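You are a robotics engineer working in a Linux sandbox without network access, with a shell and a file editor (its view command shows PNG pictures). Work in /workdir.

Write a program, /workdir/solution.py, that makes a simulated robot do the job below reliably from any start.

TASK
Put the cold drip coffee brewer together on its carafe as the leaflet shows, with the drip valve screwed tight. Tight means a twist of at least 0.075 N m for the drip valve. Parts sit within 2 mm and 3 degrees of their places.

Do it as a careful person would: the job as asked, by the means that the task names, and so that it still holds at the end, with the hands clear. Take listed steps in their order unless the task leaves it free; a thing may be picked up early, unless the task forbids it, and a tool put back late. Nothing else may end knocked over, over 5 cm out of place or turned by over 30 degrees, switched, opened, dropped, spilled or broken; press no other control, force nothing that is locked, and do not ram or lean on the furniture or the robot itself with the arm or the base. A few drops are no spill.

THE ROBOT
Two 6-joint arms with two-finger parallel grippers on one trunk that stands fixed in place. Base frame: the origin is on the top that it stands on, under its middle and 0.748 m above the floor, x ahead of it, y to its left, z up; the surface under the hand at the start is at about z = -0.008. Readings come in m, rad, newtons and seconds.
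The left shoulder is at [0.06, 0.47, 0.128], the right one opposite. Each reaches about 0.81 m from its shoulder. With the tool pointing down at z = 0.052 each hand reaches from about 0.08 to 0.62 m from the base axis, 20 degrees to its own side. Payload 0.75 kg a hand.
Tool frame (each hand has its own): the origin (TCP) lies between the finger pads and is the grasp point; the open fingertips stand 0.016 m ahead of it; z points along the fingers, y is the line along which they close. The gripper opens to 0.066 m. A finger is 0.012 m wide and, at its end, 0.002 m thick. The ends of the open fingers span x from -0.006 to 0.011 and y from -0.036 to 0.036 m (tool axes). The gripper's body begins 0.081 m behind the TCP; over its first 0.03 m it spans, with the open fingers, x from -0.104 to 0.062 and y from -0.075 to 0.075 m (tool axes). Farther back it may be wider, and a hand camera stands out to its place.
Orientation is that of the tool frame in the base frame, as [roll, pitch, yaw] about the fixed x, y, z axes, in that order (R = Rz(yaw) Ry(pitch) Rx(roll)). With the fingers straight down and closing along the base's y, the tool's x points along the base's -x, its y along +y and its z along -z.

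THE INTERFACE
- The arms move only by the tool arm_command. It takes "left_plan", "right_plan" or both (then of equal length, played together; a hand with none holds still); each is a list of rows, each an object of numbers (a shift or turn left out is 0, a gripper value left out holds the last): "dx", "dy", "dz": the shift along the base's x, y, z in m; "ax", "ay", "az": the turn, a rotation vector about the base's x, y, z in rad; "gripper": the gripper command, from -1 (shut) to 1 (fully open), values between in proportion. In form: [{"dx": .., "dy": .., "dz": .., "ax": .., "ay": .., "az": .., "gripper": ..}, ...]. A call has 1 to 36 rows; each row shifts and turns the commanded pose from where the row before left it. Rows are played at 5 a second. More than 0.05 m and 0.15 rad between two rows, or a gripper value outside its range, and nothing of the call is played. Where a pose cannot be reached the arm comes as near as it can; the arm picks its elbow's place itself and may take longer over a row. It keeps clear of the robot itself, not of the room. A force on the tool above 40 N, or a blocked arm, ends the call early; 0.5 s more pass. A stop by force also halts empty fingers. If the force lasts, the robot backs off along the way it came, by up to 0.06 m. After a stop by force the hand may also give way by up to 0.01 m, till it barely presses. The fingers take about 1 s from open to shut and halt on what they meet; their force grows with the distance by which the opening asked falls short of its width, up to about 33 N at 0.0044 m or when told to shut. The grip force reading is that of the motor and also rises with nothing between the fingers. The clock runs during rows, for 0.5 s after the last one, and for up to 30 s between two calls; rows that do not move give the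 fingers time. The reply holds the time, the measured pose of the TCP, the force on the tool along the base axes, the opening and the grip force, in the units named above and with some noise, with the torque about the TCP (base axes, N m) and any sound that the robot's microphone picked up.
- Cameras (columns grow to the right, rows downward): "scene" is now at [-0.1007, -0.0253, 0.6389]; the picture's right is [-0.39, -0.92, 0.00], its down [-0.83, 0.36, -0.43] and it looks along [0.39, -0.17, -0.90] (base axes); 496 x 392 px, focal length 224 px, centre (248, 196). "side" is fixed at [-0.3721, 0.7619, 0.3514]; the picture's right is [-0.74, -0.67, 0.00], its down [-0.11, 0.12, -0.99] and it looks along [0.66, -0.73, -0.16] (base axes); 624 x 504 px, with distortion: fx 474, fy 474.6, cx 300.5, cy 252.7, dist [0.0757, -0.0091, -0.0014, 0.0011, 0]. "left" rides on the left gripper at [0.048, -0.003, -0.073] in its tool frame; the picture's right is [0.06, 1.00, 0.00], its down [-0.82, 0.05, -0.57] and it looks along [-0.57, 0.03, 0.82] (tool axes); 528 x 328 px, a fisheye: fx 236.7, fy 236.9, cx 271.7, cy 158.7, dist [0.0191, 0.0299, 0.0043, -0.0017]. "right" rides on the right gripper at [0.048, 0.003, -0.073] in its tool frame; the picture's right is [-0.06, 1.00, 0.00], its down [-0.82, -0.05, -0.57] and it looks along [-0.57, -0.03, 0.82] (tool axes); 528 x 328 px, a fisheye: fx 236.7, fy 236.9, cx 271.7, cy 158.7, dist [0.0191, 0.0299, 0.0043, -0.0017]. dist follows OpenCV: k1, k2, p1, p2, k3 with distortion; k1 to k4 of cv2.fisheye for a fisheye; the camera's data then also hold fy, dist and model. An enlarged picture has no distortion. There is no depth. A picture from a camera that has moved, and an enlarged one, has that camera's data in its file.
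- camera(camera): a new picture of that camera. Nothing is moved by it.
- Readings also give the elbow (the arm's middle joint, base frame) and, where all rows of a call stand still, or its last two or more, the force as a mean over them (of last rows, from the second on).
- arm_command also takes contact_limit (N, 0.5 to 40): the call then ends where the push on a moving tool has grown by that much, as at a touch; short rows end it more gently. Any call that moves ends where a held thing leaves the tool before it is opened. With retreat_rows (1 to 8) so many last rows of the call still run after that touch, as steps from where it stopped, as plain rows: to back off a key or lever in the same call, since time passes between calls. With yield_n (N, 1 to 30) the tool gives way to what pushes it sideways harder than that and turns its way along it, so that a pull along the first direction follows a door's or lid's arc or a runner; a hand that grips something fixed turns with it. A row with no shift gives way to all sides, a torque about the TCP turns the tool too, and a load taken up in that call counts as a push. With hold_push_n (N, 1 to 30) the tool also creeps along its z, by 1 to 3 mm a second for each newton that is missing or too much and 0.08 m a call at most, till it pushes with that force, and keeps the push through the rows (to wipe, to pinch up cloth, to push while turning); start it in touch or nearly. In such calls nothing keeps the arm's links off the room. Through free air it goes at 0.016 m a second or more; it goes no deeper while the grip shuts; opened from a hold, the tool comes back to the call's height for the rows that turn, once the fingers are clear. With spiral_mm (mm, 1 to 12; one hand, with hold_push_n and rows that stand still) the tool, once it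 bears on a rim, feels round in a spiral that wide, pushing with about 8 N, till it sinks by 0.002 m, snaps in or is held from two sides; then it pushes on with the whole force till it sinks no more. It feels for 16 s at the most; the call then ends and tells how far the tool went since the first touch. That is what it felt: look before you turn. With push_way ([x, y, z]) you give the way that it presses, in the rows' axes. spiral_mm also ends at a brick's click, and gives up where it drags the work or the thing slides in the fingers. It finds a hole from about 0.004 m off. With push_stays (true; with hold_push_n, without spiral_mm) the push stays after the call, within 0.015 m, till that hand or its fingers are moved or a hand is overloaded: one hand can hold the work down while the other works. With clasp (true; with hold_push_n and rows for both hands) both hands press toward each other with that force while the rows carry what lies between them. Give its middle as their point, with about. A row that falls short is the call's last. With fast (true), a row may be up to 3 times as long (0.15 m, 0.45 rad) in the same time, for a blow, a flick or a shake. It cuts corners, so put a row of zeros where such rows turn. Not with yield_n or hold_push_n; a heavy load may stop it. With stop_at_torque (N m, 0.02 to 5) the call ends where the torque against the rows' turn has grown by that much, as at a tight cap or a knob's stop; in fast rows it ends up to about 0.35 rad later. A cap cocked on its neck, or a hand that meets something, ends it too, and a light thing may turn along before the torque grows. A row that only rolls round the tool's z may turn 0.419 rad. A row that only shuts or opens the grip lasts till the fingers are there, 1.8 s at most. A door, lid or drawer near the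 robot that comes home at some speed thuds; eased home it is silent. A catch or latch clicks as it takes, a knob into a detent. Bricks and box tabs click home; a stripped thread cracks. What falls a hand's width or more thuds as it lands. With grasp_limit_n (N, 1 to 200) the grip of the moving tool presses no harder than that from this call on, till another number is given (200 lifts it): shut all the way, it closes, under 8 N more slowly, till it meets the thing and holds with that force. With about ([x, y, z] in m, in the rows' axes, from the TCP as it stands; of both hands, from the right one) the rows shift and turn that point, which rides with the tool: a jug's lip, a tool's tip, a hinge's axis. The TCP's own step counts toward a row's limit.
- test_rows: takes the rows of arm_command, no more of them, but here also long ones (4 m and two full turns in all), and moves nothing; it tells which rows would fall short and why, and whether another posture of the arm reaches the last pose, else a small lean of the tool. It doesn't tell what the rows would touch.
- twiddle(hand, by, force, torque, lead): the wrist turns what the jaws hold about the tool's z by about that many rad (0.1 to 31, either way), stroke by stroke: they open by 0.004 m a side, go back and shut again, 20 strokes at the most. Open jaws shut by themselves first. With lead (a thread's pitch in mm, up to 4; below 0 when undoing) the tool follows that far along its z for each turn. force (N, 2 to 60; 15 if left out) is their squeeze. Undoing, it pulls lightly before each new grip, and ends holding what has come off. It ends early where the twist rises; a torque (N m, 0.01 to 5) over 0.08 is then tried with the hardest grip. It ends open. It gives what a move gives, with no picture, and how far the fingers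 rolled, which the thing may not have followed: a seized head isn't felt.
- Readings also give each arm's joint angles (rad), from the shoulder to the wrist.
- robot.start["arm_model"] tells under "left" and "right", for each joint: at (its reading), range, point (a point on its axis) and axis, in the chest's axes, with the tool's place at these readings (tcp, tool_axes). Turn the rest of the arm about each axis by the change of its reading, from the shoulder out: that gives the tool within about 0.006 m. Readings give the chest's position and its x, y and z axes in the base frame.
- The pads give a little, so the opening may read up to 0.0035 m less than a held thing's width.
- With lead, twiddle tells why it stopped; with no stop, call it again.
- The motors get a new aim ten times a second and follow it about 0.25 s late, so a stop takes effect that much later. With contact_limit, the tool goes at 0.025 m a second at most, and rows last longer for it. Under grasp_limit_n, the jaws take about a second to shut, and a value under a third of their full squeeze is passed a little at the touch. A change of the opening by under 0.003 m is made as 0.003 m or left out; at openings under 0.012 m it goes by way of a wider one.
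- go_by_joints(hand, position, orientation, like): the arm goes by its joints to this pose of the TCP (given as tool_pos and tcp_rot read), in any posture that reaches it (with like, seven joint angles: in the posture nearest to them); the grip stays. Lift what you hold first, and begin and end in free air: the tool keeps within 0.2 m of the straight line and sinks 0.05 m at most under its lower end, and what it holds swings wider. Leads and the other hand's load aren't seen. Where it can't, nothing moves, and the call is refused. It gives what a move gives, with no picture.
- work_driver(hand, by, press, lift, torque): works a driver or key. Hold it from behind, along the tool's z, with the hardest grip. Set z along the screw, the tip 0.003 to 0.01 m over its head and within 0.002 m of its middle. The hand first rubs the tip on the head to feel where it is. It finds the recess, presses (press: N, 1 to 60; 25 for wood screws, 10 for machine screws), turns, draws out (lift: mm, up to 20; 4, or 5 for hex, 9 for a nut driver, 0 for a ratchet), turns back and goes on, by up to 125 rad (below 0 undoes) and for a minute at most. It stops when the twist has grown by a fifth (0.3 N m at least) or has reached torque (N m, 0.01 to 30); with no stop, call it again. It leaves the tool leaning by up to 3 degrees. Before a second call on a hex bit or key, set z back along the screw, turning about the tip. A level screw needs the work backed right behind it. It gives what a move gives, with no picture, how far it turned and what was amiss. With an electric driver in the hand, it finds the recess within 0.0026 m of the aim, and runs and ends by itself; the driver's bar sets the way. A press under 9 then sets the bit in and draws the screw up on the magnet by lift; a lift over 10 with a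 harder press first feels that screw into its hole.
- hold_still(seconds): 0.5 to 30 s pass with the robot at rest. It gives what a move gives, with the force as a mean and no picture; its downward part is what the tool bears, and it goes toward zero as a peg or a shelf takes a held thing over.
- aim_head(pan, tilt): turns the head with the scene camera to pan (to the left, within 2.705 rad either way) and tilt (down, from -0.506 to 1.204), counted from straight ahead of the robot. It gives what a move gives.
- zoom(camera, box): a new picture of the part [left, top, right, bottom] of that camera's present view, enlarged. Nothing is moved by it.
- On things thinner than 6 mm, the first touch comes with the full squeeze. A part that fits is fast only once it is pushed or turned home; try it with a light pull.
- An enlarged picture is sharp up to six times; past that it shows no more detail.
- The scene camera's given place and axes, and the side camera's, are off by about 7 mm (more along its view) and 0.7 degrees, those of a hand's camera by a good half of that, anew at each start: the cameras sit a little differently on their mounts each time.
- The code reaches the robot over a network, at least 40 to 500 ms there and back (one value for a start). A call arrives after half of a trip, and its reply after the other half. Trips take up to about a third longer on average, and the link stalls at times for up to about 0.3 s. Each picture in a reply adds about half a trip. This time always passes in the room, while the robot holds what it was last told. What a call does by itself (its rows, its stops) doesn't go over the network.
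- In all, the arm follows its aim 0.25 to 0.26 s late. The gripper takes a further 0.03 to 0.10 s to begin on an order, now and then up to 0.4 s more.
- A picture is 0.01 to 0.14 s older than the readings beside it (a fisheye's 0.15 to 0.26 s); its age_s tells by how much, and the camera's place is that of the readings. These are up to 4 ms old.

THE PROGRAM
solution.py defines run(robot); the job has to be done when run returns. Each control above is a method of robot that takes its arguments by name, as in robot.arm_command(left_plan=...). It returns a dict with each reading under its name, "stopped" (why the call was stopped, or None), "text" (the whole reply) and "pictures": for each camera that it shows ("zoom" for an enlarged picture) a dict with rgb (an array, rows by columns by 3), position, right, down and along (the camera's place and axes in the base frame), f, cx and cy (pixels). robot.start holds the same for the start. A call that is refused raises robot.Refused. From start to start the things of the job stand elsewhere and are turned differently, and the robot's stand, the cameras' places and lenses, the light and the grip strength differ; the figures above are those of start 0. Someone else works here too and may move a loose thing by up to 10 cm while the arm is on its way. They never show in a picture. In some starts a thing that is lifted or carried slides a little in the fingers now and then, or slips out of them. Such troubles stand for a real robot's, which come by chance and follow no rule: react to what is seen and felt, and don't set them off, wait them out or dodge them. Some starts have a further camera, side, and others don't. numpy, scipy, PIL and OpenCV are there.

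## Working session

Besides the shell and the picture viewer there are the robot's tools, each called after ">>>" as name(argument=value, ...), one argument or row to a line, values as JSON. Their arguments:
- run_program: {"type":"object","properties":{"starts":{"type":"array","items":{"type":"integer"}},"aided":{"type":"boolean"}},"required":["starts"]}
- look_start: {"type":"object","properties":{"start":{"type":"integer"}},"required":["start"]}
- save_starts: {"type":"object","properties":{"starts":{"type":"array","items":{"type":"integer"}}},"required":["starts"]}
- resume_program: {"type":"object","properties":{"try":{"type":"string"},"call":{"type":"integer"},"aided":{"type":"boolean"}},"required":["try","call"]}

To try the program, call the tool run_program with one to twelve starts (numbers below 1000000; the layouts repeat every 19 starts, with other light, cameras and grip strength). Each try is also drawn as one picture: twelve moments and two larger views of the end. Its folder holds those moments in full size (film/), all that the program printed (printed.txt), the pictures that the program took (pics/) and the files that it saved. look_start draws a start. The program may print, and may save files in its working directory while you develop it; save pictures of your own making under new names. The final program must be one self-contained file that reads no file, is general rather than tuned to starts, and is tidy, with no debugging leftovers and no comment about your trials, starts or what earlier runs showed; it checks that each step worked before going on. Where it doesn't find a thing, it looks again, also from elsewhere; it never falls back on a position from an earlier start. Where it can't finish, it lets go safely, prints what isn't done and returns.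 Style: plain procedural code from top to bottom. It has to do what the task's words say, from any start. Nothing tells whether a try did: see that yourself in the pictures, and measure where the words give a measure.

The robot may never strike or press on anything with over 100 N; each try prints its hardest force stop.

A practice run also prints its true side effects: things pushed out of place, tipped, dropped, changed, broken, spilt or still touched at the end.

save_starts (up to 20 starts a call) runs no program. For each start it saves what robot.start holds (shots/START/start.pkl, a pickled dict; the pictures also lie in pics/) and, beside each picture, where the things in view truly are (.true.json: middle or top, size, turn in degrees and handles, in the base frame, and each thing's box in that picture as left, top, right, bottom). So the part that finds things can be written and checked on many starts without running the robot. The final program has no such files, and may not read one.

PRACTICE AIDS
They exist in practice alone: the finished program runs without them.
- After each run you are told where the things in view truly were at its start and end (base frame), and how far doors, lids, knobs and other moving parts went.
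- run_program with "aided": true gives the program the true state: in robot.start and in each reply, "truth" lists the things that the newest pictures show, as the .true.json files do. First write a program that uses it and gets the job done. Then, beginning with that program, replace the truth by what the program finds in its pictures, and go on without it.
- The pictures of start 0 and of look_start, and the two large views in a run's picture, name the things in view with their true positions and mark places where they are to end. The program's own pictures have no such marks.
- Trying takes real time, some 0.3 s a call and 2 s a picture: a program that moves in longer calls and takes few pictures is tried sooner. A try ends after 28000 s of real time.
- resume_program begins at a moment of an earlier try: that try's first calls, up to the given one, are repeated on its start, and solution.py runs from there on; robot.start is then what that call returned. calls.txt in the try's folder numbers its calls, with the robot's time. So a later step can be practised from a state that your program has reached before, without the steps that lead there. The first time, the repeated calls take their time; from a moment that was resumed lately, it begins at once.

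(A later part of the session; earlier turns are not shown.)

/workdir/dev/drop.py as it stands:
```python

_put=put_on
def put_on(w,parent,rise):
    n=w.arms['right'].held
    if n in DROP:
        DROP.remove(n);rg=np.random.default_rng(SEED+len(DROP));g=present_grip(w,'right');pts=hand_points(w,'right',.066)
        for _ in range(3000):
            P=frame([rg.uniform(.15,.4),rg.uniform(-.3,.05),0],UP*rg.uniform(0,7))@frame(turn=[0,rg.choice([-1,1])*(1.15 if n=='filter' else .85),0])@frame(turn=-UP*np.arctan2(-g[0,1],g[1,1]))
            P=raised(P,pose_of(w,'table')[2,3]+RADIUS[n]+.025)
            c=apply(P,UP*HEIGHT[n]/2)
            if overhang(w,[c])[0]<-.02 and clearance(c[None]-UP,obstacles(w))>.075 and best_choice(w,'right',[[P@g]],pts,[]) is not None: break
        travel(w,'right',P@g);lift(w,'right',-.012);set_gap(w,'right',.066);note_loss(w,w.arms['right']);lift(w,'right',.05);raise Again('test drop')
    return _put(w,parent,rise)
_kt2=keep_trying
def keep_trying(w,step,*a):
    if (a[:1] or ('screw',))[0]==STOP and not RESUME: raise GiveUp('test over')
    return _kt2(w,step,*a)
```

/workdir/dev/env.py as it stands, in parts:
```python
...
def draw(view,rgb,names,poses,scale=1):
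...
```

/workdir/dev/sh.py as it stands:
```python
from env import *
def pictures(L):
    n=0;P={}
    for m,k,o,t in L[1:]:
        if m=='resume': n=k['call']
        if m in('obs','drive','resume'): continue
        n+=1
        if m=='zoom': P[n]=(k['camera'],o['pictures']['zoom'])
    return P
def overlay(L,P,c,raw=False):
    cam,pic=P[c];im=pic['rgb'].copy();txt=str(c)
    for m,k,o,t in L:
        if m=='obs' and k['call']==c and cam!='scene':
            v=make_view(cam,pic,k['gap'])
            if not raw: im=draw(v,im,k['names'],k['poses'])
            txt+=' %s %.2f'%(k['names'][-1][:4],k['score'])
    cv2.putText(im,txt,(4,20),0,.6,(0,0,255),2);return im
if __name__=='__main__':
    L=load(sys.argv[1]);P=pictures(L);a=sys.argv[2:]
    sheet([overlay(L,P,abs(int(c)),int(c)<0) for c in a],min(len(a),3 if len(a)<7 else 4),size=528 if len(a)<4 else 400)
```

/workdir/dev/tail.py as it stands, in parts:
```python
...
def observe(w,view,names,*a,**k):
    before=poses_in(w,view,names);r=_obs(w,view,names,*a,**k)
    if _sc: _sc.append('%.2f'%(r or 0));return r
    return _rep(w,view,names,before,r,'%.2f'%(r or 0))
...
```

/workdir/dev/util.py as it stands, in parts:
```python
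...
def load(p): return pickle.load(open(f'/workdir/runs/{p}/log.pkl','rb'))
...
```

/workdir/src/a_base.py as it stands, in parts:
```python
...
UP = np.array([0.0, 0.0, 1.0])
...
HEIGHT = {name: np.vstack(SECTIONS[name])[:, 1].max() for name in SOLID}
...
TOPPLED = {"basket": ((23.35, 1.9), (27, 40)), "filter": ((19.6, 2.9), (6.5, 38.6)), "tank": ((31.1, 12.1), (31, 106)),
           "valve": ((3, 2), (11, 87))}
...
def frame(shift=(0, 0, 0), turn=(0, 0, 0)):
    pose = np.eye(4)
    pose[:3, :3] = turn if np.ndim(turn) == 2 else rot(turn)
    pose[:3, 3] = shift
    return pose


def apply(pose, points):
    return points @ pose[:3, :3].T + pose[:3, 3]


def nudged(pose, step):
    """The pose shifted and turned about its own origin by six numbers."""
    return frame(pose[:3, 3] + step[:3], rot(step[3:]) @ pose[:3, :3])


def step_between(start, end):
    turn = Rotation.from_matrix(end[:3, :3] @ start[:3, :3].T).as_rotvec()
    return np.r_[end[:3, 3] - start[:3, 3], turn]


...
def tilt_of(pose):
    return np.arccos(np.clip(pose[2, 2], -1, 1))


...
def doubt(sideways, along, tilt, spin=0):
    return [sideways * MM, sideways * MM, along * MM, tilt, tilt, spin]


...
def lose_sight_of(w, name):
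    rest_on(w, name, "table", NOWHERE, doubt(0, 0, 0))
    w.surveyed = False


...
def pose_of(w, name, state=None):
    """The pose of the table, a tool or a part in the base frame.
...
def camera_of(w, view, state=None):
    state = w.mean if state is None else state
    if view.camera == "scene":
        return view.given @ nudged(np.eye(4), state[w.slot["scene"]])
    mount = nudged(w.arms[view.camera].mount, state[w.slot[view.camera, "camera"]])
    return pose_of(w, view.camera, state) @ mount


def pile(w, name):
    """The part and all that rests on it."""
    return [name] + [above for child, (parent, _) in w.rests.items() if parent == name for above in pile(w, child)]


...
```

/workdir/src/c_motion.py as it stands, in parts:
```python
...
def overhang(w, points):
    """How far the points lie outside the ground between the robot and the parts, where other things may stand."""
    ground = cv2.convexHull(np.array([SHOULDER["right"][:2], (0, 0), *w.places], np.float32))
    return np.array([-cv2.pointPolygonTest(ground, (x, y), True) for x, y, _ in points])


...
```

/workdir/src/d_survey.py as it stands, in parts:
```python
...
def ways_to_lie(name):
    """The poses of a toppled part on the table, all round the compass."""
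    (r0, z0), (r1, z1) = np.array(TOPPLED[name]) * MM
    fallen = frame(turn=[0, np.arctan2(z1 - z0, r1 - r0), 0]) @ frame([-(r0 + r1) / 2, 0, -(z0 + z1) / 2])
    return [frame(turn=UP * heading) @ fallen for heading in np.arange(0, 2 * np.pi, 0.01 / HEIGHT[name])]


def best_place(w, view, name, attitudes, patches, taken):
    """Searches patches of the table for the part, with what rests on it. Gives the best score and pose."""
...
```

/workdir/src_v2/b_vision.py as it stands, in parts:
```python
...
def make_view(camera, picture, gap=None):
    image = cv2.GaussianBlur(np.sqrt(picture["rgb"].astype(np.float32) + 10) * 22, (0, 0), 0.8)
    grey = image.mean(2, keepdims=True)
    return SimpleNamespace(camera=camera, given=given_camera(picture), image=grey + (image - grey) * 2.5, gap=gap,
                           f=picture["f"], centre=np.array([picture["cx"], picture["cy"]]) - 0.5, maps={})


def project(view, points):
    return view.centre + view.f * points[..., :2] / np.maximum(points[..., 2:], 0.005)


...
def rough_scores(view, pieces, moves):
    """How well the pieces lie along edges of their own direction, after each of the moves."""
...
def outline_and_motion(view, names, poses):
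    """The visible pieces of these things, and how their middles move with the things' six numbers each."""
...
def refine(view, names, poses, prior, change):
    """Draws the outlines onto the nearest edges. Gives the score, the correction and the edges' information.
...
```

```bash
cd /workdir; cat src/e_skills.py src/f_job.py
```

```text
# ---------------------------------------------------------------- taking and placing

YAWS = np.linspace(0, 2 * np.pi, 36, endpoint=False)
# Leans of the tool: to move a standing part, to move a toppled one, and to turn a toppled one upright.
MOVING = {"left": (0.25, 0.35, 0.5, 0.62), "right": (0, 0.15, 0.3, 0.45, 0.6)}
STEEP, ASLANT = (0, 0.12, -0.35), (0.76, 0.68)


def foot_of(w, name):
    parent = w.rests[name][0]
    return name if parent == "table" else foot_of(w, parent)


def grip_frame(name, lean):
    """The tool's pose in the frame of a part that it holds."""
    aside, height = np.array(GRIPS[name][:2]) * MM
    return frame([0, aside, height], [0, np.pi - lean, 0]) @ frame(-TIPS)


def approach_gap(name):
    aside, _, width, play = GRIPS[name]
    return min(FULL_GAP, (width + (play if aside else 18)) * MM)


def is_gripped(arm, name):
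    """Whether the fingers rest on the part. The collar still holds if it has slid to its thinner upper wall."""
    width = GRIPS[name][2] * MM
    return max(1.5 * MM, width - (0.011 if name == "collar" else 0.0045)) < arm.gap < width + 0.0045


def grips_for(w, name, leans):
    """Tool poses in the part's frame that lean so far from the vertical.

    A toppled part is gripped a little below its axis, with the hand leaning over its top. Turned upright,
    the long valve is seen only if the hand's camera comes above it, and the low filter needs the camera below.
    """
    if not is_toppled(w, name):
        return [frame(turn=UP * yaw) @ grip_frame(name, lean) for lean in leans for yaw in YAWS]
    fallen = tilt_of(ways_to_lie(name)[0])
    above, below = (np.pi, -1), (0, 1)
    sides = {("valve", ASLANT): [above], ("filter", ASLANT): [below]}.get((name, leans), [above, below])
    return [frame([3 * MM, 0, 3 * MM], UP * (yaw + aside)) @ grip_frame(name, sign * (fallen - lean))
            for lean in leans for yaw, sign in sides for aside in (0, -0.28, 0.28)]


def grip_pose(w, name, grip):
    """Where the tool has to be for this grip. The small lean of a standing part is left out."""
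    pose, level = pose_of(w, name), UP * GRIPS[name][1] * MM
    return (pose if is_toppled(w, name) else frame(apply(pose, level) - level)) @ grip


def choose_grip(w, hand, name, leans):
    grips = grips_for(w, name, leans)
    choices = [[pose, raised(pose, 0.04)] for pose in grip_pose(w, name, grips)]
    index = best_choice(w, hand, choices, hand_points(w, hand, approach_gap(name)), pile(w, foot_of(w, name)))
    return None if index is None else grips[index]


def pick(w, hand, name, leans):
    """Takes a part up, unless the hand has it already."""
    arm = w.arms[hand]
    if arm.held == name:
        return
    foot = foot_of(w, name)
    park(w, "right" if hand == "left" else "left")
    set_gap(w, hand, FULL_GAP)
    get_to_know(w, hand)
    grip = choose_grip(w, hand, name, leans)
    if grip is None:
        w.surveyed = False
        raise Again(f"I cannot get at the {name}")
    depth = RADIUS[name] + 0.006 if is_toppled(w, name) else HEIGHT[name] - GRIPS[name][1] * MM

    def target(above=0.0):
        return raised(grip_pose(w, name, grip), above)

    travel(w, hand, target(depth + 0.04))
    look(w, hand, foot)
    settle(w, hand, target(depth + 0.012), 2 * MM)
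    look(w, hand, foot)
    set_gap(w, hand, approach_gap(name))
    settle(w, hand, target(depth + 0.005))
    short = lower(w, hand, target())
    if short > 3 * MM:
        raise Again(f"the fingers met something over the {name}")
    if short < -1.3 * MM:
        settle(w, hand, target(), 0.5 * MM)
    set_gap(w, hand, 0)
    if not is_gripped(arm, name) or arm.gap > (GRIPS[name][2] + 1.5) * MM:
        raise Again(f"the fingers did not close on the {name} where they should")
    rest_on(w, name, hand, inv(pose_of(w, hand)) @ pose_of(w, name), play_in_hand(name, 1.2))
    arm.held = name
    look(w, hand)
    lift(w, hand, 0.06 if name == "valve" else 0.035)
    look(w, hand)


def present_grip(w, hand):
    return inv(pose_of(w, w.arms[hand].held)) @ pose_of(w, hand)


def holding_at(w, hand, seat, yaw, above=0.0, back=0.0):
    """The tool's pose, turned by yaw, that holds its part upright with the foot so far above and behind a seat."""
    grip = present_grip(w, hand)
    return frame(seat + around(back, yaw, above), UP * (yaw - np.arctan2(-grip[0, 1], grip[1, 1]))) @ grip


def choose_yaw(w, hand, seat, but, *approach):
    points = hand_points(w, hand, w.arms[hand].gap + 0.012)
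    choices = [[holding_at(w, hand, seat, yaw, *offset) for offset in ((0, 0), *approach)] for yaw in YAWS]
    index = best_choice(w, hand, choices, points, but)
    return None if index is None else YAWS[index]


def let_go(w, hand):
    arm = w.arms[hand]
    set_gap(w, hand, arm.gap + (GRIPS[arm.held][3] if arm.held else 12) * MM)
    arm.held = None
    lift(w, hand, 0.045)
    set_gap(w, hand, FULL_GAP)


def seat_of(w, parent, rise):
    return apply(pose_of(w, parent), UP * rise * MM)


def put_on(w, parent, rise):
    """Sets what the right hand holds into another part, with its foot so many mm above that part's foot."""
    hand, name, foot = "right", w.arms["right"].held, foot_of(w, parent)
    sink = max(pose_of(w, n)[2, 3] + HEIGHT[n] for n in pile(w, foot)) - seat_of(w, parent, rise)[2]
    step_back = 0.09 if is_toppled(w, name) else 0.045
    yaw = choose_yaw(w, hand, seat_of(w, parent, rise), pile(w, foot), (sink + 0.014, 0), (sink + 0.014, step_back))
    if yaw is None:
        raise GiveUp(f"the {name}'s place is out of reach")

    def target(above, back=0.0):
        return holding_at(w, hand, seat_of(w, parent, rise), yaw, above, back)

    travel(w, hand, target(sink + 0.035, step_back))
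    look(w, hand, foot)
    settle(w, hand, target(sink + 0.014), 2 * MM)
    look(w, hand)
    settle(w, hand, target(sink + 0.006))
    lower(w, hand, target(0), press=0.002)
    look(w, hand)
    if pose_of(w, name)[2, 3] - seat_of(w, parent, rise)[2] > 0.004:
        lift(w, hand, sink)
        raise Again(f"the {name} does not go into its place")
    rest_on(w, name, parent, frame(UP * rise * MM), doubt(0.7, 1, 0.01))
    let_go(w, hand)


def sits_right(w, name):
    """Whether a part sits in its place, as the right hand sees it from above."""
    view = hand_view(w, "right")
    track(w, view, "carafe", 0.45, doubt(6, 0, 0))
    if (track(w, view, name, SURE[name] - 0.15, doubt(4, 5, 0.12)) or 0) < SURE[name] - 0.15:
        lose_sight_of(w, name)
        raise Again(f"the {name} is not on the brewer")
    off = w.mean[w.slot[name]]
    return norm(off[:2]) < 0.002 and abs(off[2]) < 0.003 and norm(off[3:]) < 0.05


def look_bare(w, spots, radius):
    """Around which of these places the head's last picture shows nothing but the table."""
    disc = around(np.linspace(0, radius, 24)[:, None], YAWS, 0).reshape(-1, 3)
    pixels = project(w.overview, apply(inv(camera_of(w, w.overview)), spots[:, None] + disc))
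    edges = cv2.remap(norm(edge_map(w.overview, 1), axis=2), pixels.astype(np.float32), None, cv2.INTER_LINEAR)
    return edges.max(1) < 0.48


def free_spots(w, name, farthest, room):
    """Bare places on the table, at most so far from the right shoulder, the handiest first."""
    spots = np.mgrid[0.12:0.42:0.015, -0.45:0.13:0.015, 0:1].reshape(3, -1).T + pose_of(w, "table")[:3, 3]
    reach = norm((spots - SHOULDER["right"])[:, :2], axis=1)
    cylinders = obstacles(w, [name])
    gaps = (norm(spots[:, None, :2] - cylinders[:, :2], axis=2) - cylinders[:, 2]).min(1) - RADIUS[name]
    outside, bare = overhang(w, spots), look_bare(w, spots, RADIUS[name] + 0.012)
    usable = (reach > 0.21) & (reach < farthest) & (gaps > 0.015) & (outside < 0.03) & bare
    cost = norm(spots - pose_of(w, name)[:3, 3], axis=1) - 10 * np.minimum(gaps, room)
    cost += 3 * np.maximum(outside, -0.03) + 3 * np.maximum(reach, farthest - 0.05)
    return [spots[i] for i in np.argsort(cost) if usable[i]]


def set_down(w, hand, groups, next_grips=()):
    """Puts the held part on the table, in the best pose of the first group that has a fit one.

    A pose is fit if the hand gets there, with its present grip and with the next ones.
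    """
    name = w.arms[hand].held
    points = hand_points(w, hand, w.arms[hand].gap + 0.012)
    grips = [present_grip(w, hand), *next_grips]
    for places in groups:
        choices = [[raised(place @ grip, above) for grip in grips[::-1] for above in (0, 0.03)] for place in places]
        index = best_choice(w, hand, choices, points, [])
        if index is not None:
            break
    else:
        w.surveyed = False
        raise Again(f"there is no free place for the {name}")
    place = places[index]
    travel(w, hand, raised(place @ present_grip(w, hand), 0.035))
    look(w, hand)
    settle(w, hand, raised(place @ present_grip(w, hand), 0.01), 2 * MM)
    lower(w, hand, place @ present_grip(w, hand), press=MM)
    rest_on(w, name, "table", inv(pose_of(w, "table")) @ place, doubt(3, 0.3, 0.003, 0.03 * tilt_of(place)))
    let_go(w, hand)
    look(w, hand, name)
    if hand == "left":
        park(w, hand)


def shift(w, hand, name, farthest, room):
    """Stands a part on a free place of the table, at most so far from the right shoulder."""
    pick(w, hand, name, ASLANT if is_toppled(w, name) else MOVING[hand])
    set_down(w, hand, ([frame(spot, UP * yaw) for yaw in YAWS] for spot in free_spots(w, name, farthest, room)))


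def distance_from(w, hand, name):
    return norm((pose_of(w, name)[:3, 3] - SHOULDER[hand])[:2])


def bring_near(w, name, farthest):
    """Has the left hand pass a part over if it lies too far away for the right one."""
    far = distance_from(w, "right", name) > max(farthest, distance_from(w, "left", name))
    if w.arms["left"].held == name or (far and name in on_table(w) and free_spots(w, name, farthest - 0.015, 0)):
        shift(w, "left", name, farthest - 0.015, 0.04)


def stand_carafe(w):
    """Makes sure that the bare carafe stands where the right hand can work from straight above."""
    if "carafe" in on_table(w) and 0.2 < distance_from(w, "right", "carafe") < 0.405:
        return
    if w.arms["right"].held not in (None, "carafe"):
        shift(w, "right", w.arms["right"].held, 0.52, 0.04)
    bring_near(w, "carafe", 0.64)
    shift(w, "right", "carafe", 0.39, 0.06)


def lay_ready(w, hand, name):
    """Lays a toppled part where there is room, turned so that the hand can take it aslant."""
    pick(w, hand, name, STEEP)
    groups = (frame(spot) @ ways_to_lie(name) for spot in free_spots(w, name, 0.5, 0.1)[::3])
    set_down(w, hand, groups, grips_for(w, name, ASLANT)[:1] if hand == "right" else [])


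def pick_toppled(w, name):
    """Gets a toppled part into the right hand in a grip that can turn it upright."""
    holder, pose = w.rests[name]
    if holder == "left" or (holder == "table" and choose_grip(w, "right", name, STEEP + ASLANT) is None):
        lay_ready(w, "left", name)
    if tilt_of(pose) < np.pi - 1.3 if holder == "right" else choose_grip(w, "right", name, ASLANT) is None:
        lay_ready(w, "right", name)
    pick(w, "right", name, ASLANT)


def fit_part(w, name):
    if w.rests[name][0] == STEPS[name][0]:
        travel(w, "right", frame(apply(pose_of(w, name), UP * HEIGHT[name]) + UP * 0.06, [0, np.pi, 0]))
        if sits_right(w, name):
            return
    if pile(w, "carafe") == ["carafe"]:
        stand_carafe(w)
    if is_toppled(w, name):
        pick_toppled(w, name)
        if name != "valve":
            shift(w, "right", name, 0.55, 0.04)
    bring_near(w, name, 0.565 if name == "filter" else 0.6)
    pick(w, "right", name, (0, 0.1) if name == "filter" else (0, 0.1, 0.2, 0.3, 0.4))
    put_on(w, *STEPS[name])
    if not sits_right(w, name):
        raise Again(f"the {name} does not sit in its place")


# ---------------------------------------------------------------- screwing

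def over_valve(w):
    """The tool's pose around the valve's knob, with the wrist rolled back."""
    pose = frame(apply(pose_of(w, "valve"), UP * (0.089 + TIPS[2])), [0, np.pi, 0])
    return pose @ frame(turn=-UP * (STROKE + joints_for(w, "right", pose)[5]))


def roll(w, angle, pace, **limits):
    """Rolls the right wrist and no other joint. Tells whether it was stopped."""
    arm = w.arms["right"]
    count = int(abs(angle) / pace) + 1
    turn = forward("right", arm.order)[:3, 2] * angle / count
    rows = [dict(zip(("ax", "ay", "az"), turn.tolist()))] * count + [{"dx": 0.0}]
    stopped = command(w, "right", rows, **limits)
    arm.order = arm.q if stopped else arm.order + [0, 0, 0, 0, 0, angle]
    if stopped and "torque" not in stopped:
        raise Again(stopped)
    return stopped


def screw_stroke(w, push):
    """Grips the knob, turns it as far as the wrist or the thread goes, and lets go. Gives the angle and the twist.

    Pushing down meanwhile keeps the tank from turning along.
    """
    arm = w.arms["right"]
    settle(w, "right", over_valve(w))
    set_gap(w, "right", 0)
    if not is_gripped(arm, "valve"):
        raise Again("the fingers did not close on the valve")
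    at_ease = np.where(levers(arm.q), arm.q + lag_of(arm, arm.q).mean(0), arm.order)
    pushing, twist = at_ease + levers(arm.q) * push / STIFFNESS, 0
    send(w, "right", [pushing], 0.008)
    if roll(w, 2 * STROKE - 0.2, 0.2, stop_at_torque=1.5 * TIGHT):
        send(w, "right", [np.r_[pushing[:5], arm.q[5]]], 0.008)
        for _ in range(8):
            roll(w, 0.04, 0.015)
            twist = max(twist, arm.twist)
            if twist > 2.2 * TIGHT:
                break
    angle = arm.q[5] + STROKE
    send(w, "right", [np.r_[at_ease[:5], arm.q[5]]], 0.012)
    set_gap(w, "right", 0.042)
    roll(w, -STROKE - arm.order[5], 0.4)
    return angle, twist - abs(arm.twist)


def screw_in(w):
    """Turns the valve down its thread until it withstands more than the twist asked for.

    If it does so before the end of its three turns, a new grip has to confirm that.
    """
    travel(w, "right", raised(over_valve(w), 0.03))
    turned, was_tight = 0, False
    for _ in range(8):
        look(w, "right", "carafe")
        angle, twist = screw_stroke(w, 12 if turned < 19 else 16)
        turned += angle
        tight = twist > 1.3 * TIGHT
        if tight and (turned > 17 or (was_tight and angle < 1)):
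            return let_go(w, "right")
        was_tight = tight
    raise GiveUp("the valve does not get tight")


# ---------------------------------------------------------------- the job

def note_loss(w, arm):
    """A part has left the fingers: into the place that it was over, or to somewhere on the table."""
    name, arm.held = arm.held, None
    for part, (parent, rise) in [*STEPS.items(), ("valve", ("stand", VALVE_IN_STAND))]:
        if part == name and norm((pose_of(w, name)[:3, 3] - seat_of(w, parent, rise))[:2]) < 0.012:
            return rest_on(w, name, parent, frame(UP * rise * MM), doubt(1.5, 1, 0.015))
    lose_sight_of(w, name)


def back_off(w):
    """Brings the hands into free air after a step has failed."""
    for hand, arm in w.arms.items():
        take_readings(w, w.robot.hold_still(seconds=0.5))
        if arm.held and not is_gripped(arm, arm.held):
            note_loss(w, arm)
        if arm.held:
            loosen(w, arm.held, doubt(2, 3, 0.05))
            lift(w, hand, 0.02)
        elif arm.gap < FULL_GAP - MM:
            let_go(w, hand)
            w.surveyed = False
        take_command(w, hand)


def keep_trying(w, step, *arguments):
    w.failures = 0
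    while True:
        try:
            if w.failures:
                back_off(w)
            if w.failures in (3, 6) and not any(arm.held for arm in w.arms.values()):
                start_afresh(w)
            if not w.surveyed:
                survey(w)
            return step(w, *arguments)
        except (Again, w.robot.Refused) as trouble:
            w.failures += 1
            if w.failures == 8:
                raise GiveUp(trouble) from None


def clear_hands(w):
    """Puts down what the hands still hold, and takes them away from the work."""
    for hand, arm in w.arms.items():
        if arm.held == "valve":
            put_on(w, "stand", VALVE_IN_STAND)
        elif arm.held:
            shift(w, hand, arm.held, 0.7, 0.03)
        elif arm.gap < FULL_GAP - MM:
            let_go(w, hand)
        park(w, hand)


def run(robot):
    w = new_world(robot)
    to_do = [(f"fit the {name}", fit_part, name) for name in STEPS] + [("screw the valve tight", screw_in)]
    try:
        for hand in w.arms:
            take_command(w, hand)
        while to_do:
            keep_trying(w, *to_do[0][1:])
            to_do.pop(0)
        print("The brewer is put together and its valve is tight.")
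    except (GiveUp, robot.Refused) as trouble:
        print(f"Not done: {', '.join(step[0] for step in to_do)} ({trouble}).")
    try:
        w.surveyed = True
        keep_trying(w, clear_hands)
    except GiveUp as trouble:
        print(f"Not done: clear the hands ({trouble}).")
```

```bash
cd /workdir; cat dev/fs.py; ls runs/028_start33 | head -20; cat dev/d.sh; cat dev/b.sh; ls dev; tail -25 runs/028_start33/trace.txt | cut -c1-150 | head -5; cat dev/lf.py
```

```text
from env import *
from sh import pictures
import glob
def world(run,key):
    SN=pickle.load(open(glob.glob('/workdir/runs/%s*/snap.pkl'%run)[0],'rb'))
    w=SimpleNamespace(**pickle.loads(SN[[k for k in SN if k[-1]==key][0]]))
    P=pictures(load(run));T=[P[c][1] for c in sorted(P) if P[c][0]=='scene' and c<=w.robot][-12:]
    rgb=np.vstack([np.hstack([t['rgb'] for t in T[i:i+4]]) for i in (0,4,8)])
    w.overview=make_view('scene',{**T[0],'rgb':rgb});return w,rgb
if __name__=='__main__':
    w,im=world(*sys.argv[1:3]);v=w.overview
    name=sys.argv[3];hand=sys.argv[4]
    sp=free_spots(w,name,.7,.04);print(len(sp))
    for s in sp:
        ok=choose_yaw(w,hand,s,.03,[]) is not None
        r=norm((s-SHOULDER['right'])[:2])
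        p=project(v,apply(inv(camera_of(w,v)),s));cv2.circle(im,tuple(int(c) for c in p),9 if r<.55 else 5,(0,255,0) if ok else (255,0,0),-1)
    from PIL import Image
    print(im.shape,{n:pose_of(w,n)[:2,3] for n in on_table(w)})
    Image.fromarray(im).resize((1000,im.shape[0]*1000//im.shape[1])).save('/workdir/m0.png')
calls.txt
film
film.png
log.pkl
pics
printed.txt
snap.pkl
solution.py
trace.txt
world.pkl
cd /workdir; (echo "RESUME=$1;DROP=$2;STOP=$3;SEED=${4:-0}"; cat src/*.py dev/tail0.py dev/tail.py dev/drop.py) > solution.py; python -m py_compile solution.py
cd /workdir && cat src/*.py dev/tail0.py dev/tail.py > solution.py && python -m py_compile solution.py
b.sh
d.sh
dbg.py
drop.py
e.py
e.sh
ed.py
env.py
fing.py
fs.py
fs2.py
g.py
k1.py
k2.py
k3.py
kin.py
l1.txt
l2.txt
lag.py
lag2.py
lf.py
lt.py
mk.sh
mk_all.txt
mk_basket.txt
mk_filter.txt
mk_tank.txt
mk_valve.txt
mock.py
p1.py
p2.py
p3.py
p4.py
p5.py
p6.py
p7.py
p8.py
poses.pkl
poses_005_start15.pkl
poses_005_start4.pkl
poses_005_start7.pkl
r1.py
r2.py
refine.py
s1.py
sh.py
sm.py
t.sh
t1.py
t2.py
t3.py
t4.py
t5.py
t6.py
t7.py
tail.py
tail0.py
truth0.json
truth1.json
truth10.json
truth11.json
truth12.json
truth13.json
truth14.json
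truth15.json
truth16.json
truth17.json
truth18.json
truth2.json
truth3.json
truth4.json
truth5.json
truth6.json
truth7.json
truth8.json
truth9.json
tt.py
util.py
vis.py
x0.py
x1.py
 369  set_gap 66.0->66.0 n=1
 370  back_off
 374  survey
 375    travel [250 -470 298][0.9 -0.0 -1.0][-0.1 0.0 0.2] n=1
 388    obs stand 0.87 d [-0.9 -0.6 0.1] on table [169.5 -384.6 -0.1] ax [0.0 0.1]
from fs import *
for run in sys.argv[2:]:
    w,rgb=world(run,'basket');out=run
    for name in sys.argv[1].split(','):
        keep=w.rests[name];old=pose_of(w,name)[:3,3];lose_sight_of(w,name)
        s,p=best_place(w,w.overview,name,ways_to_lie(name),[n for n in on_table(w) if n!=name]);c=apply(p,UP*HEIGHT[name]/2);w.rests[name]=keep
        out+=' | %s %.2f %s oh %.2f d %.2f'%(name,s,c[:2],overhang(w,[c])[0],norm((c-old)[:2]))
    print(out,flush=True)
```

```bash
cd /workdir/dev; cat env.py; cat drop.py; cat tail0.py tail.py; cat > lv.py <<'E'
from fs import *
SN=pickle.load(open(glob.glob('/workdir/runs/028*/snap.pkl')[0],'rb'));print(list(SN))
w=SimpleNamespace(**pickle.loads(SN[[k for k in SN if k[-1]=='valve'][0]]))
P=pictures(load('028'));T=[P[c][1] for c in sorted(P) if P[c][0]=='scene' and c<=388][-12:]
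rgb=np.vstack([np.hstack([t['rgb'] for t in T[i:i+4]]) for i in (0,4,8)])
v=make_view('scene',{**T[0],'rgb':rgb})
p=project(v,apply(inv(camera_of(w,v)),np.array([.206,-.134,0])));print(p,rgb.shape)
from PIL import Image
x,y=map(int,p)
Image.fromarray(rgb[max(0,y-200):y+200,max(0,x-300):x+300]).save('/workdir/m0.png')
E
python lv.py
```

```text
import glob,json,time,sys,pickle
from util import load,sheet,N
for _f in sorted(glob.glob('/workdir/src/*.py')): exec(compile(open(_f).read(),_f,'exec'))
np.set_printoptions(suppress=True,linewidth=220,precision=2)
def short(n): return n.split()[-1]
def truth(tr): return {short(t['name']):np.array([t['centre'][0],t['centre'][1],t['foot_top_z'][0]]) for t in tr if t['name'] in N+['valve stand']}
def draw(view,rgb,names,poses,scale=1):
    im=cv2.resize(rgb,None,fx=scale,fy=scale,interpolation=cv2.INTER_CUBIC)
    for name in names:
        P=visible_outline(view,name,poses)
        if not len(P): continue
        uv=project(view,P);o,s=edges_across(view,uv,3);m=(s*np.exp(-.5*o**2/2)).max(1)
        for q,g in zip(uv,m):
            for p in q[1:3]: cv2.circle(im,tuple(int(c) for c in np.round(((p+.5)*scale-.5)*16)),16,(0,255,0) if g>.4 else (255,0,0),-1,cv2.LINE_AA,4)
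    return im

_put=put_on
def put_on(w,parent,rise):
    n=w.arms['right'].held
    if n in DROP:
        DROP.remove(n);rg=np.random.default_rng(SEED+len(DROP));g=present_grip(w,'right');pts=hand_points(w,'right',.066)
        for _ in range(3000):
            P=frame([rg.uniform(.15,.4),rg.uniform(-.3,.05),0],UP*rg.uniform(0,7))@frame(turn=[0,rg.choice([-1,1])*(1.15 if n=='filter' else .85),0])@frame(turn=-UP*np.arctan2(-g[0,1],g[1,1]))
            P=raised(P,pose_of(w,'table')[2,3]+RADIUS[n]+.025)
            c=apply(P,UP*HEIGHT[n]/2)
            if overhang(w,[c])[0]<-.02 and clearance(c[None]-UP,obstacles(w))>.075 and best_choice(w,'right',[[P@g]],pts,[]) is not None: break
        travel(w,'right',P@g);lift(w,'right',-.012);set_gap(w,'right',.066);note_loss(w,w.arms['right']);lift(w,'right',.05);raise Again('test drop')
    return _put(w,parent,rise)
_kt2=keep_trying
def keep_trying(w,step,*a):
    if (a[:1] or ('screw',))[0]==STOP and not RESUME: raise GiveUp('test over')
    return _kt2(w,step,*a)

import pickle as _pk, time as _tm
LOG=[]
class Rec:
    def __init__(s,r): s.r=r; s.start=r.start; s.Refused=r.Refused; LOG.append(('start',{},r.start,''));s.tag='';s.n=0
    def __getattr__(s,n):
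        f=getattr(s.r,n)
        def g(**k):
            t=_tm.time(); s.n+=1; o=f(**k); o['real']=_tm.time()-t; LOG.append((n,k,o,s.tag)); return o
        return g

_depth=[0];_W=[None];_out=open('trace.txt','w')
def _note(*a):
    print('%4d'%_W[0].robot.n,'  '*_depth[0],*a,file=_out,flush=True)
def _f(v,k=1000,p=1): return '['+' '.join('%.*f'%(p,x*k) for x in v)+']'
def _trace(name,after=None):
    f=globals()[name]
    def g(w,*a,**k):
        _W[0]=w
        if not after: _note(name,*[x for x in a if isinstance(x,str)])
        n=w.robot.n;_depth[0]+=1
        try: r=f(w,*a,**k)
        except (Again,GiveUp) as e:
            if not getattr(e,'seen',0): _note('!!',repr(e));e.seen=1
            raise
        finally: _depth[0]-=1
        if after: _note(name,after(w,r,*a,**k),'n=%d'%(w.robot.n-n))
        return r
    globals()[name]=g
def _miss(w,h,pose):
    m=step_between(pose,pose_of(w,h));return _f(m[:3])+_f(m[3:],57.3)
_obs=observe
_trk=track;_sc=[]
def track(w,view,name,*a):
    _sc.append('');names=pile(w,name);before=poses_in(w,view,names);r=_trk(w,view,name,*a);x=' '.join(_sc);_sc.clear()
    return _rep(w,view,names,before,r,x)
def observe(w,view,names,*a,**k):
    before=poses_in(w,view,names);r=_obs(w,view,names,*a,**k)
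    if _sc: _sc.append('%.2f'%(r or 0));return r
    return _rep(w,view,names,before,r,'%.2f'%(r or 0))
def _rep(w,view,names,before,r,x):
    if r is not None:
        now=poses_in(w,view,[*w.rests,*w.arms]);n=names[-1]
        LOG.append(('obs',dict(names=names,score=r,poses=now,camera=view.camera,gap=view.gap,call=w.robot.n),{},''))
        if n in SOLID:
            P=pose_of(w,n);par=w.rests[n][0];rel=P[:3,3]-pose_of(w,par)[:3,3];ax=P[:2,2]
            if par in w.arms: Q=inv(pose_of(w,par))@P;rel=apply(Q,UP*GRIPS[n][1]*MM)-TIPS;ax=Q[:2,2]
            d=camera_of(w,view)[:3,:3]@step_between(before[n],now[n])[:3]
            _note('obs',names[0]+'+'*(len(names)-1),x,'d',_f(d),'on',par,_f(rel),'ax',_f(ax,57.3))
        elif r<.7 or not w.arms[n].known: _note('obs',n,'%.2f'%r,_f(w.mean[w.slot[n,'camera']]))
    return r
_drv=drive
def drive(w,hand,path,*a,**k):
    q0=w.arms[hand].q;r=_drv(w,hand,path,*a,**k);arm=w.arms[hand]
    LOG.append(('drive',dict(hand=hand,q0=q0,goal=path[-1],q=arm.q,order=arm.order,way=arm.way.copy(),free=k.get('free',True),call=w.robot.n),{},''))
    return r
for _n in 'survey pick put_on let_go get_to_know set_down shift screw_in sits_right back_off'.split():
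    if _n in globals(): _trace(_n)
_trace('settle',lambda w,r,h,pose,*a,**k:_miss(w,h,pose));_trace('travel',lambda w,r,h,pose,*a,**k:_f(pose[:3,3],p=0)+_miss(w,h,pose));_trace('lower',lambda w,r,h,pose,*a,**k:_miss(w,h,pose))
_trace('set_gap',lambda w,r,h,g:'%.1f->%.1f'%(g*1000,w.arms[h].gap*1000))
_trace('roll',lambda w,r,a,*x,**k:'%.2f to %.2f lag %.0f tw %.2f %s'%(a,w.arms['right'].q[5],(w.arms['right'].order-w.arms['right'].q)[5]*1000,w.arms['right'].twist,(r or '')[:16])+_rel());_trace('screw_stroke',lambda w,r,p:'%.2f %.2f'%r)
_run=run
def run(robot):
    t=_tm.time()
    r=Rec(robot);_W[0]=SimpleNamespace(robot=r)
    if RESUME: r.start={**r.start,'pictures':_pk.load(open('/workdir/runs/%s/log.pkl'%RESUME[0],'rb'))[0][2]['pictures']}
    try: _run(r)
    finally:
        _pk.dump(LOG,open('log.pkl','wb'));w=_W[0];r=w.robot;w.robot=None;_pk.dump(w,open('world.pkl','wb'));print('real %.0f s, calls %.0f s'%(_tm.time()-t,sum(o.get('real',0) for n,k,o,t in LOG)))
_kt=keep_trying;_SN={}
try: RESUME
except NameError: RESUME=None
def keep_trying(w,step,*a):
    global RESUME
    _W[0]=w;key=(step.__name__,)+a
    if RESUME:
        if key!=RESUME[1]: return
        d=_pk.loads(_pk.load(open('/workdir/runs/%s/snap.pkl'%RESUME[0],'rb'))[RESUME[-1]]);RESUME=None
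        w.robot.n=d.pop('robot');vars(w).update(d);take_readings(w,w.robot.start);LOG.append(('resume',dict(call=w.robot.n),{},''))
    _note('STEP',key)
    _SN[key]=_pk.dumps({**vars(w),'robot':w.robot.n,'overview':w.overview and SimpleNamespace(**{**vars(w.overview),'image':None,'maps':{1:edge_map(w.overview,1).astype('f2')}}) if 0 else None});_pk.dump(_SN,open('snap.pkl','wb'))
    return _kt(w,step,*a)

_tc=take_command
def take_command(w,h):
    if not RESUME: _tc(w,h)

def _rel():
    o=[l[2] for l in LOG[-5:] if 'truth' in l[2]]
    T={x['name'].split()[-1]:x for x in o[-1]['truth']} if o else {}
    return ' rel %d tank %d tilt %d'%((T['valve']['yaw']-T['tank']['yaw'])%360,T['tank']['yaw'],T['tank']['tilt']) if 'valve' in T and 'tank' in T else ''
_bp=best_place
def best_place(w,view,name,att,*a):
    r=_bp(w,view,name,att,*a)
    if w.places: _note('search',name,len(att),view.camera,'%.2f'%r[0],_f(r[1][:2,3],p=0) if r[1] is not None else '')
    return r
[('fit_part', 'tank'), ('fit_part', 'lid'), ('fit_part', 'valve')]Traceback (most recent call last):
  File "/workdir/dev/lv.py", line 4, in <module>
    P=pictures(load('028'));T=[P[c][1] for c in sorted(P) if P[c][0]=='scene' and c<=388][-12:]
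               ~~~~^^^^^^^
  File "/workdir/dev/util.py", line 3, in load
    def load(p): return pickle.load(open(f'/workdir/runs/{p}/log.pkl','rb'))
                                    ~~~~^^^^^^^^^^^^^^^^^^^^^^^^^^^^^^^^^^^
FileNotFoundError: [Errno 2] No such file or directory: '/workdir/runs/028/log.pkl'
```

View /workdir/m0.png

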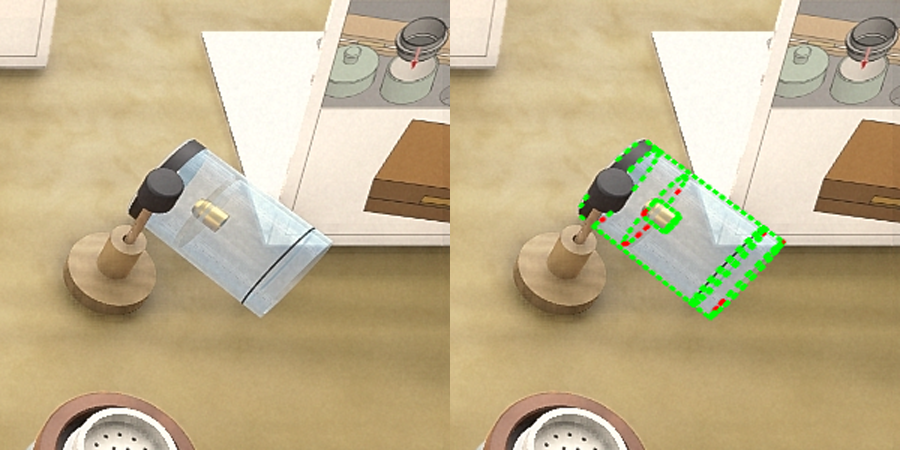

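```bash
cd /workdir/dev; sed -i "s/load('028')/load('028_start33')/" lv.py; python lv.py
```

```text
[('fit_part', 'tank'), ('fit_part', 'lid'), ('fit_part', 'valve')]
[1188.24  688.95] (1176, 1984, 3)
```

View /workdir/m0.png

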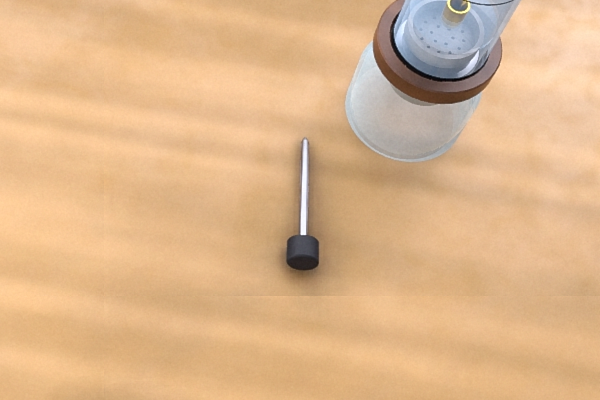

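```bash
cd /workdir/dev; cat >> lv.py <<'E'
observe(w,v,pile(w,'carafe'),.5)
lose_sight_of(w,'valve')
name='valve'
patches=np.array([[.206,-.134,0]])
att=ways_to_lie(name)
s,p=best_place(w,v,name,att,patches,[]);print(s,p)
table=inv(camera_of(w,v))@pose_of(w,'table')
prior=np.diag(np.square(doubt(8,8,0)))+np.diag(np.square(doubt(1,1,.015,.04*tilt_of(att[0]))))
s,ch,_=refine(v,[name],{name:table@p},prior,np.zeros(6));print(s,ch)
im=draw(v,rgb,[name],{name:nudged(table@p,ch)},4)
Image.fromarray(im[4*(y-100):4*(y+100),4*(x-100):4*(x+100)]).save('/workdir/m0.png')
E
python lv.py
```

```text
[('fit_part', 'tank'), ('fit_part', 'lid'), ('fit_part', 'valve')]
[1188.24  688.95] (1176, 1984, 3)
0.6717411662355267 [[-0.09 -0.13 -0.99  0.26]
 [ 0.01 -0.99  0.13 -0.14]
 [-1.    0.    0.09  0.  ]
 [ 0.    0.    0.    1.  ]]
0.6717411662355267 [ 0.    0.    0.01 -0.   -0.   -0.01]
```

View /workdir/m0.png

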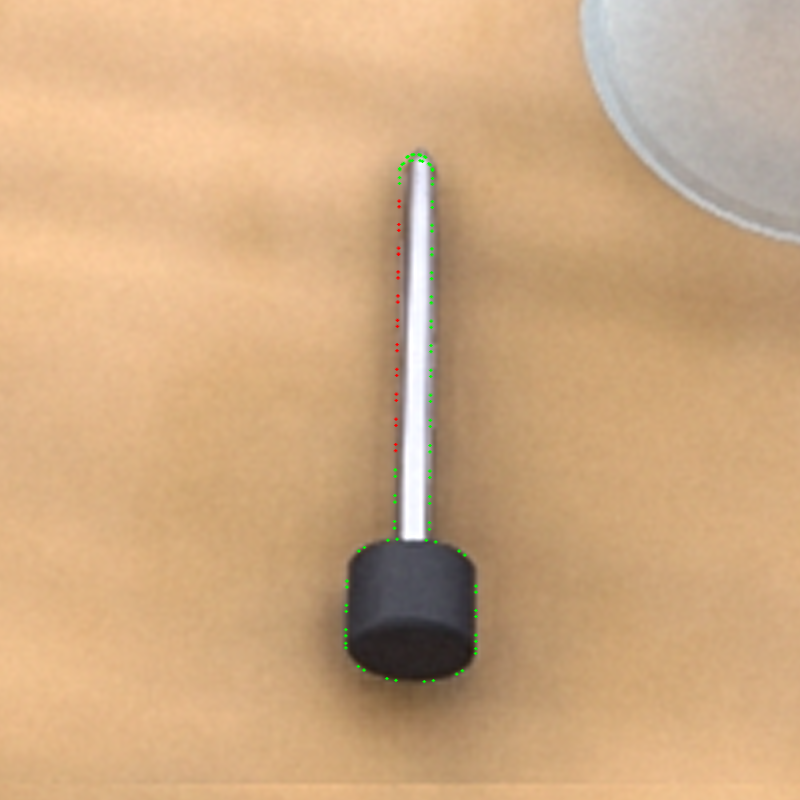

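```bash
cd /workdir/dev; cat > lw.py <<'E'
from fs import *
def ov(run,call):
    P=pictures(load(run));T=[P[c][1] for c in sorted(P) if P[c][0]=='scene' and c<=call][-12:]
    rgb=np.vstack([np.hstack([t['rgb'] for t in T[i:i+4]]) for i in (0,4,8)])
    return make_view('scene',{**T[0],'rgb':rgb})
def test(run,key,call,run0,name):
    SN=pickle.load(open(f'/workdir/runs/{run}/snap.pkl','rb'))
    w=SimpleNamespace(**pickle.loads(SN[[k for k in SN if k[-1]==key][0]]))
    v,v0=ov(run,call),ov(run0,18)
    lose_sight_of(w,name)
    table=inv(camera_of(w,v))@pose_of(w,'table')
    patches = np.mgrid[0:0.57:0.08, -0.6:0.61:0.08, 0:1].reshape(3, -1).T;patches=patches[overhang(w,patches)<.15]
    shifts = np.mgrid[-0.04:0.04:0.002, -0.04:0.04:0.002, 0:1].reshape(3, -1).T
    mv=(shifts @ table[:3, :3].T)[:, None];rough=[];att=ways_to_lie(name)
    for patch in patches:
        for place in frame(patch)@att:
            pieces,_=outline_and_motion(v,[name],{name:table@place})
            if len(pieces)>=25:
                s=rough_scores(v,pieces,mv)-np.maximum(0,rough_scores(v0,pieces,mv))
                rough.append((s.max(),frame(shifts[s.argmax()])@place))
    prior=np.diag(np.square(doubt(8,8,0)))+np.diag(np.square(doubt(1,1,.015,.04*tilt_of(att[0]))))
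    out=f'{run} {key} {name} dcam {step_between(v.given,v0.given)*1000}';cs=[]
    for s,p in sorted(rough,key=lambda r:-r[0]):
        c=apply(p,UP*HEIGHT[name]/2)
        if any(norm(c-d)<.03 for d in cs): continue
        cs.append(c);out+='\n   %.2f %.2f %s'%(s,refine(v,[name],{name:table@p},prior,np.zeros(6))[0],c[:2])
        if len(cs)==3:break
    return out
from multiprocessing import Pool
J=[(*a,n) for a in (('028_start33','valve',388,'025_start33'),('028_start33','tank',258,'025_start33')) for n in TOPPLED]
print(*Pool(4).starmap(test,J),sep='\n')
E
OMP_NUM_THREADS=1 python lw.py; grep -n "survey" ../runs/025_start26/trace.txt
```

```text
028_start33 valve basket dcam [ 0.    0.    0.   -0.   -0.   -0.05]
   0.21 0.27 [ 0.21 -0.11]
   0.20 0.49 [ 0.35 -0.24]
   0.19 0.37 [ 0.43 -0.32]
028_start33 valve filter dcam [ 0.    0.    0.   -0.   -0.   -0.05]
   0.28 0.51 [ 0.44 -0.32]
   0.21 0.47 [ 0.38 -0.26]
   0.21 0.38 [ 0.18 -0.14]
028_start33 valve tank dcam [ 0.    0.    0.   -0.   -0.   -0.05]
   0.18 0.44 [ 0.38 -0.27]
   0.17 0.43 [ 0.35 -0.25]
   0.13 0.26 [ 0.2  -0.17]
028_start33 valve valve dcam [ 0.    0.    0.   -0.   -0.   -0.05]
   0.46 0.66 [ 0.21 -0.14]
   0.27 0.56 [ 0.39 -0.24]
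   0.26 0.45 [ 0.4  -0.28]
028_start33 tank basket dcam [ 0.    0.    0.   -0.   -0.   -0.05]
   0.30 0.55 [ 0.35 -0.26]
   0.22 0.44 [ 0.27 -0.01]
   0.21 0.36 [ 0.34 -0.01]
028_start33 tank filter dcam [ 0.    0.    0.   -0.   -0.   -0.05]
   0.32 0.60 [ 0.35 -0.26]
   0.22 0.49 [0.3  0.01]
   0.21 0.42 [ 0.36 -0.2 ]
028_start33 tank tank dcam [ 0.    0.    0.   -0.   -0.   -0.05]
   0.31 0.82 [ 0.27 -0.01]
   0.16 0.35 [ 0.17 -0.  ]
   0.15 0.42 [ 0.29 -0.24]
028_start33 tank valve dcam [ 0.    0.    0.   -0.   -0.   -0.05]
   0.21 0.44 [0.29 0.02]
   0.19 0.43 [ 0.28 -0.04]
   0.17 0.38 [ 0.24 -0.04]
2:   2  survey
206: 223  survey
```

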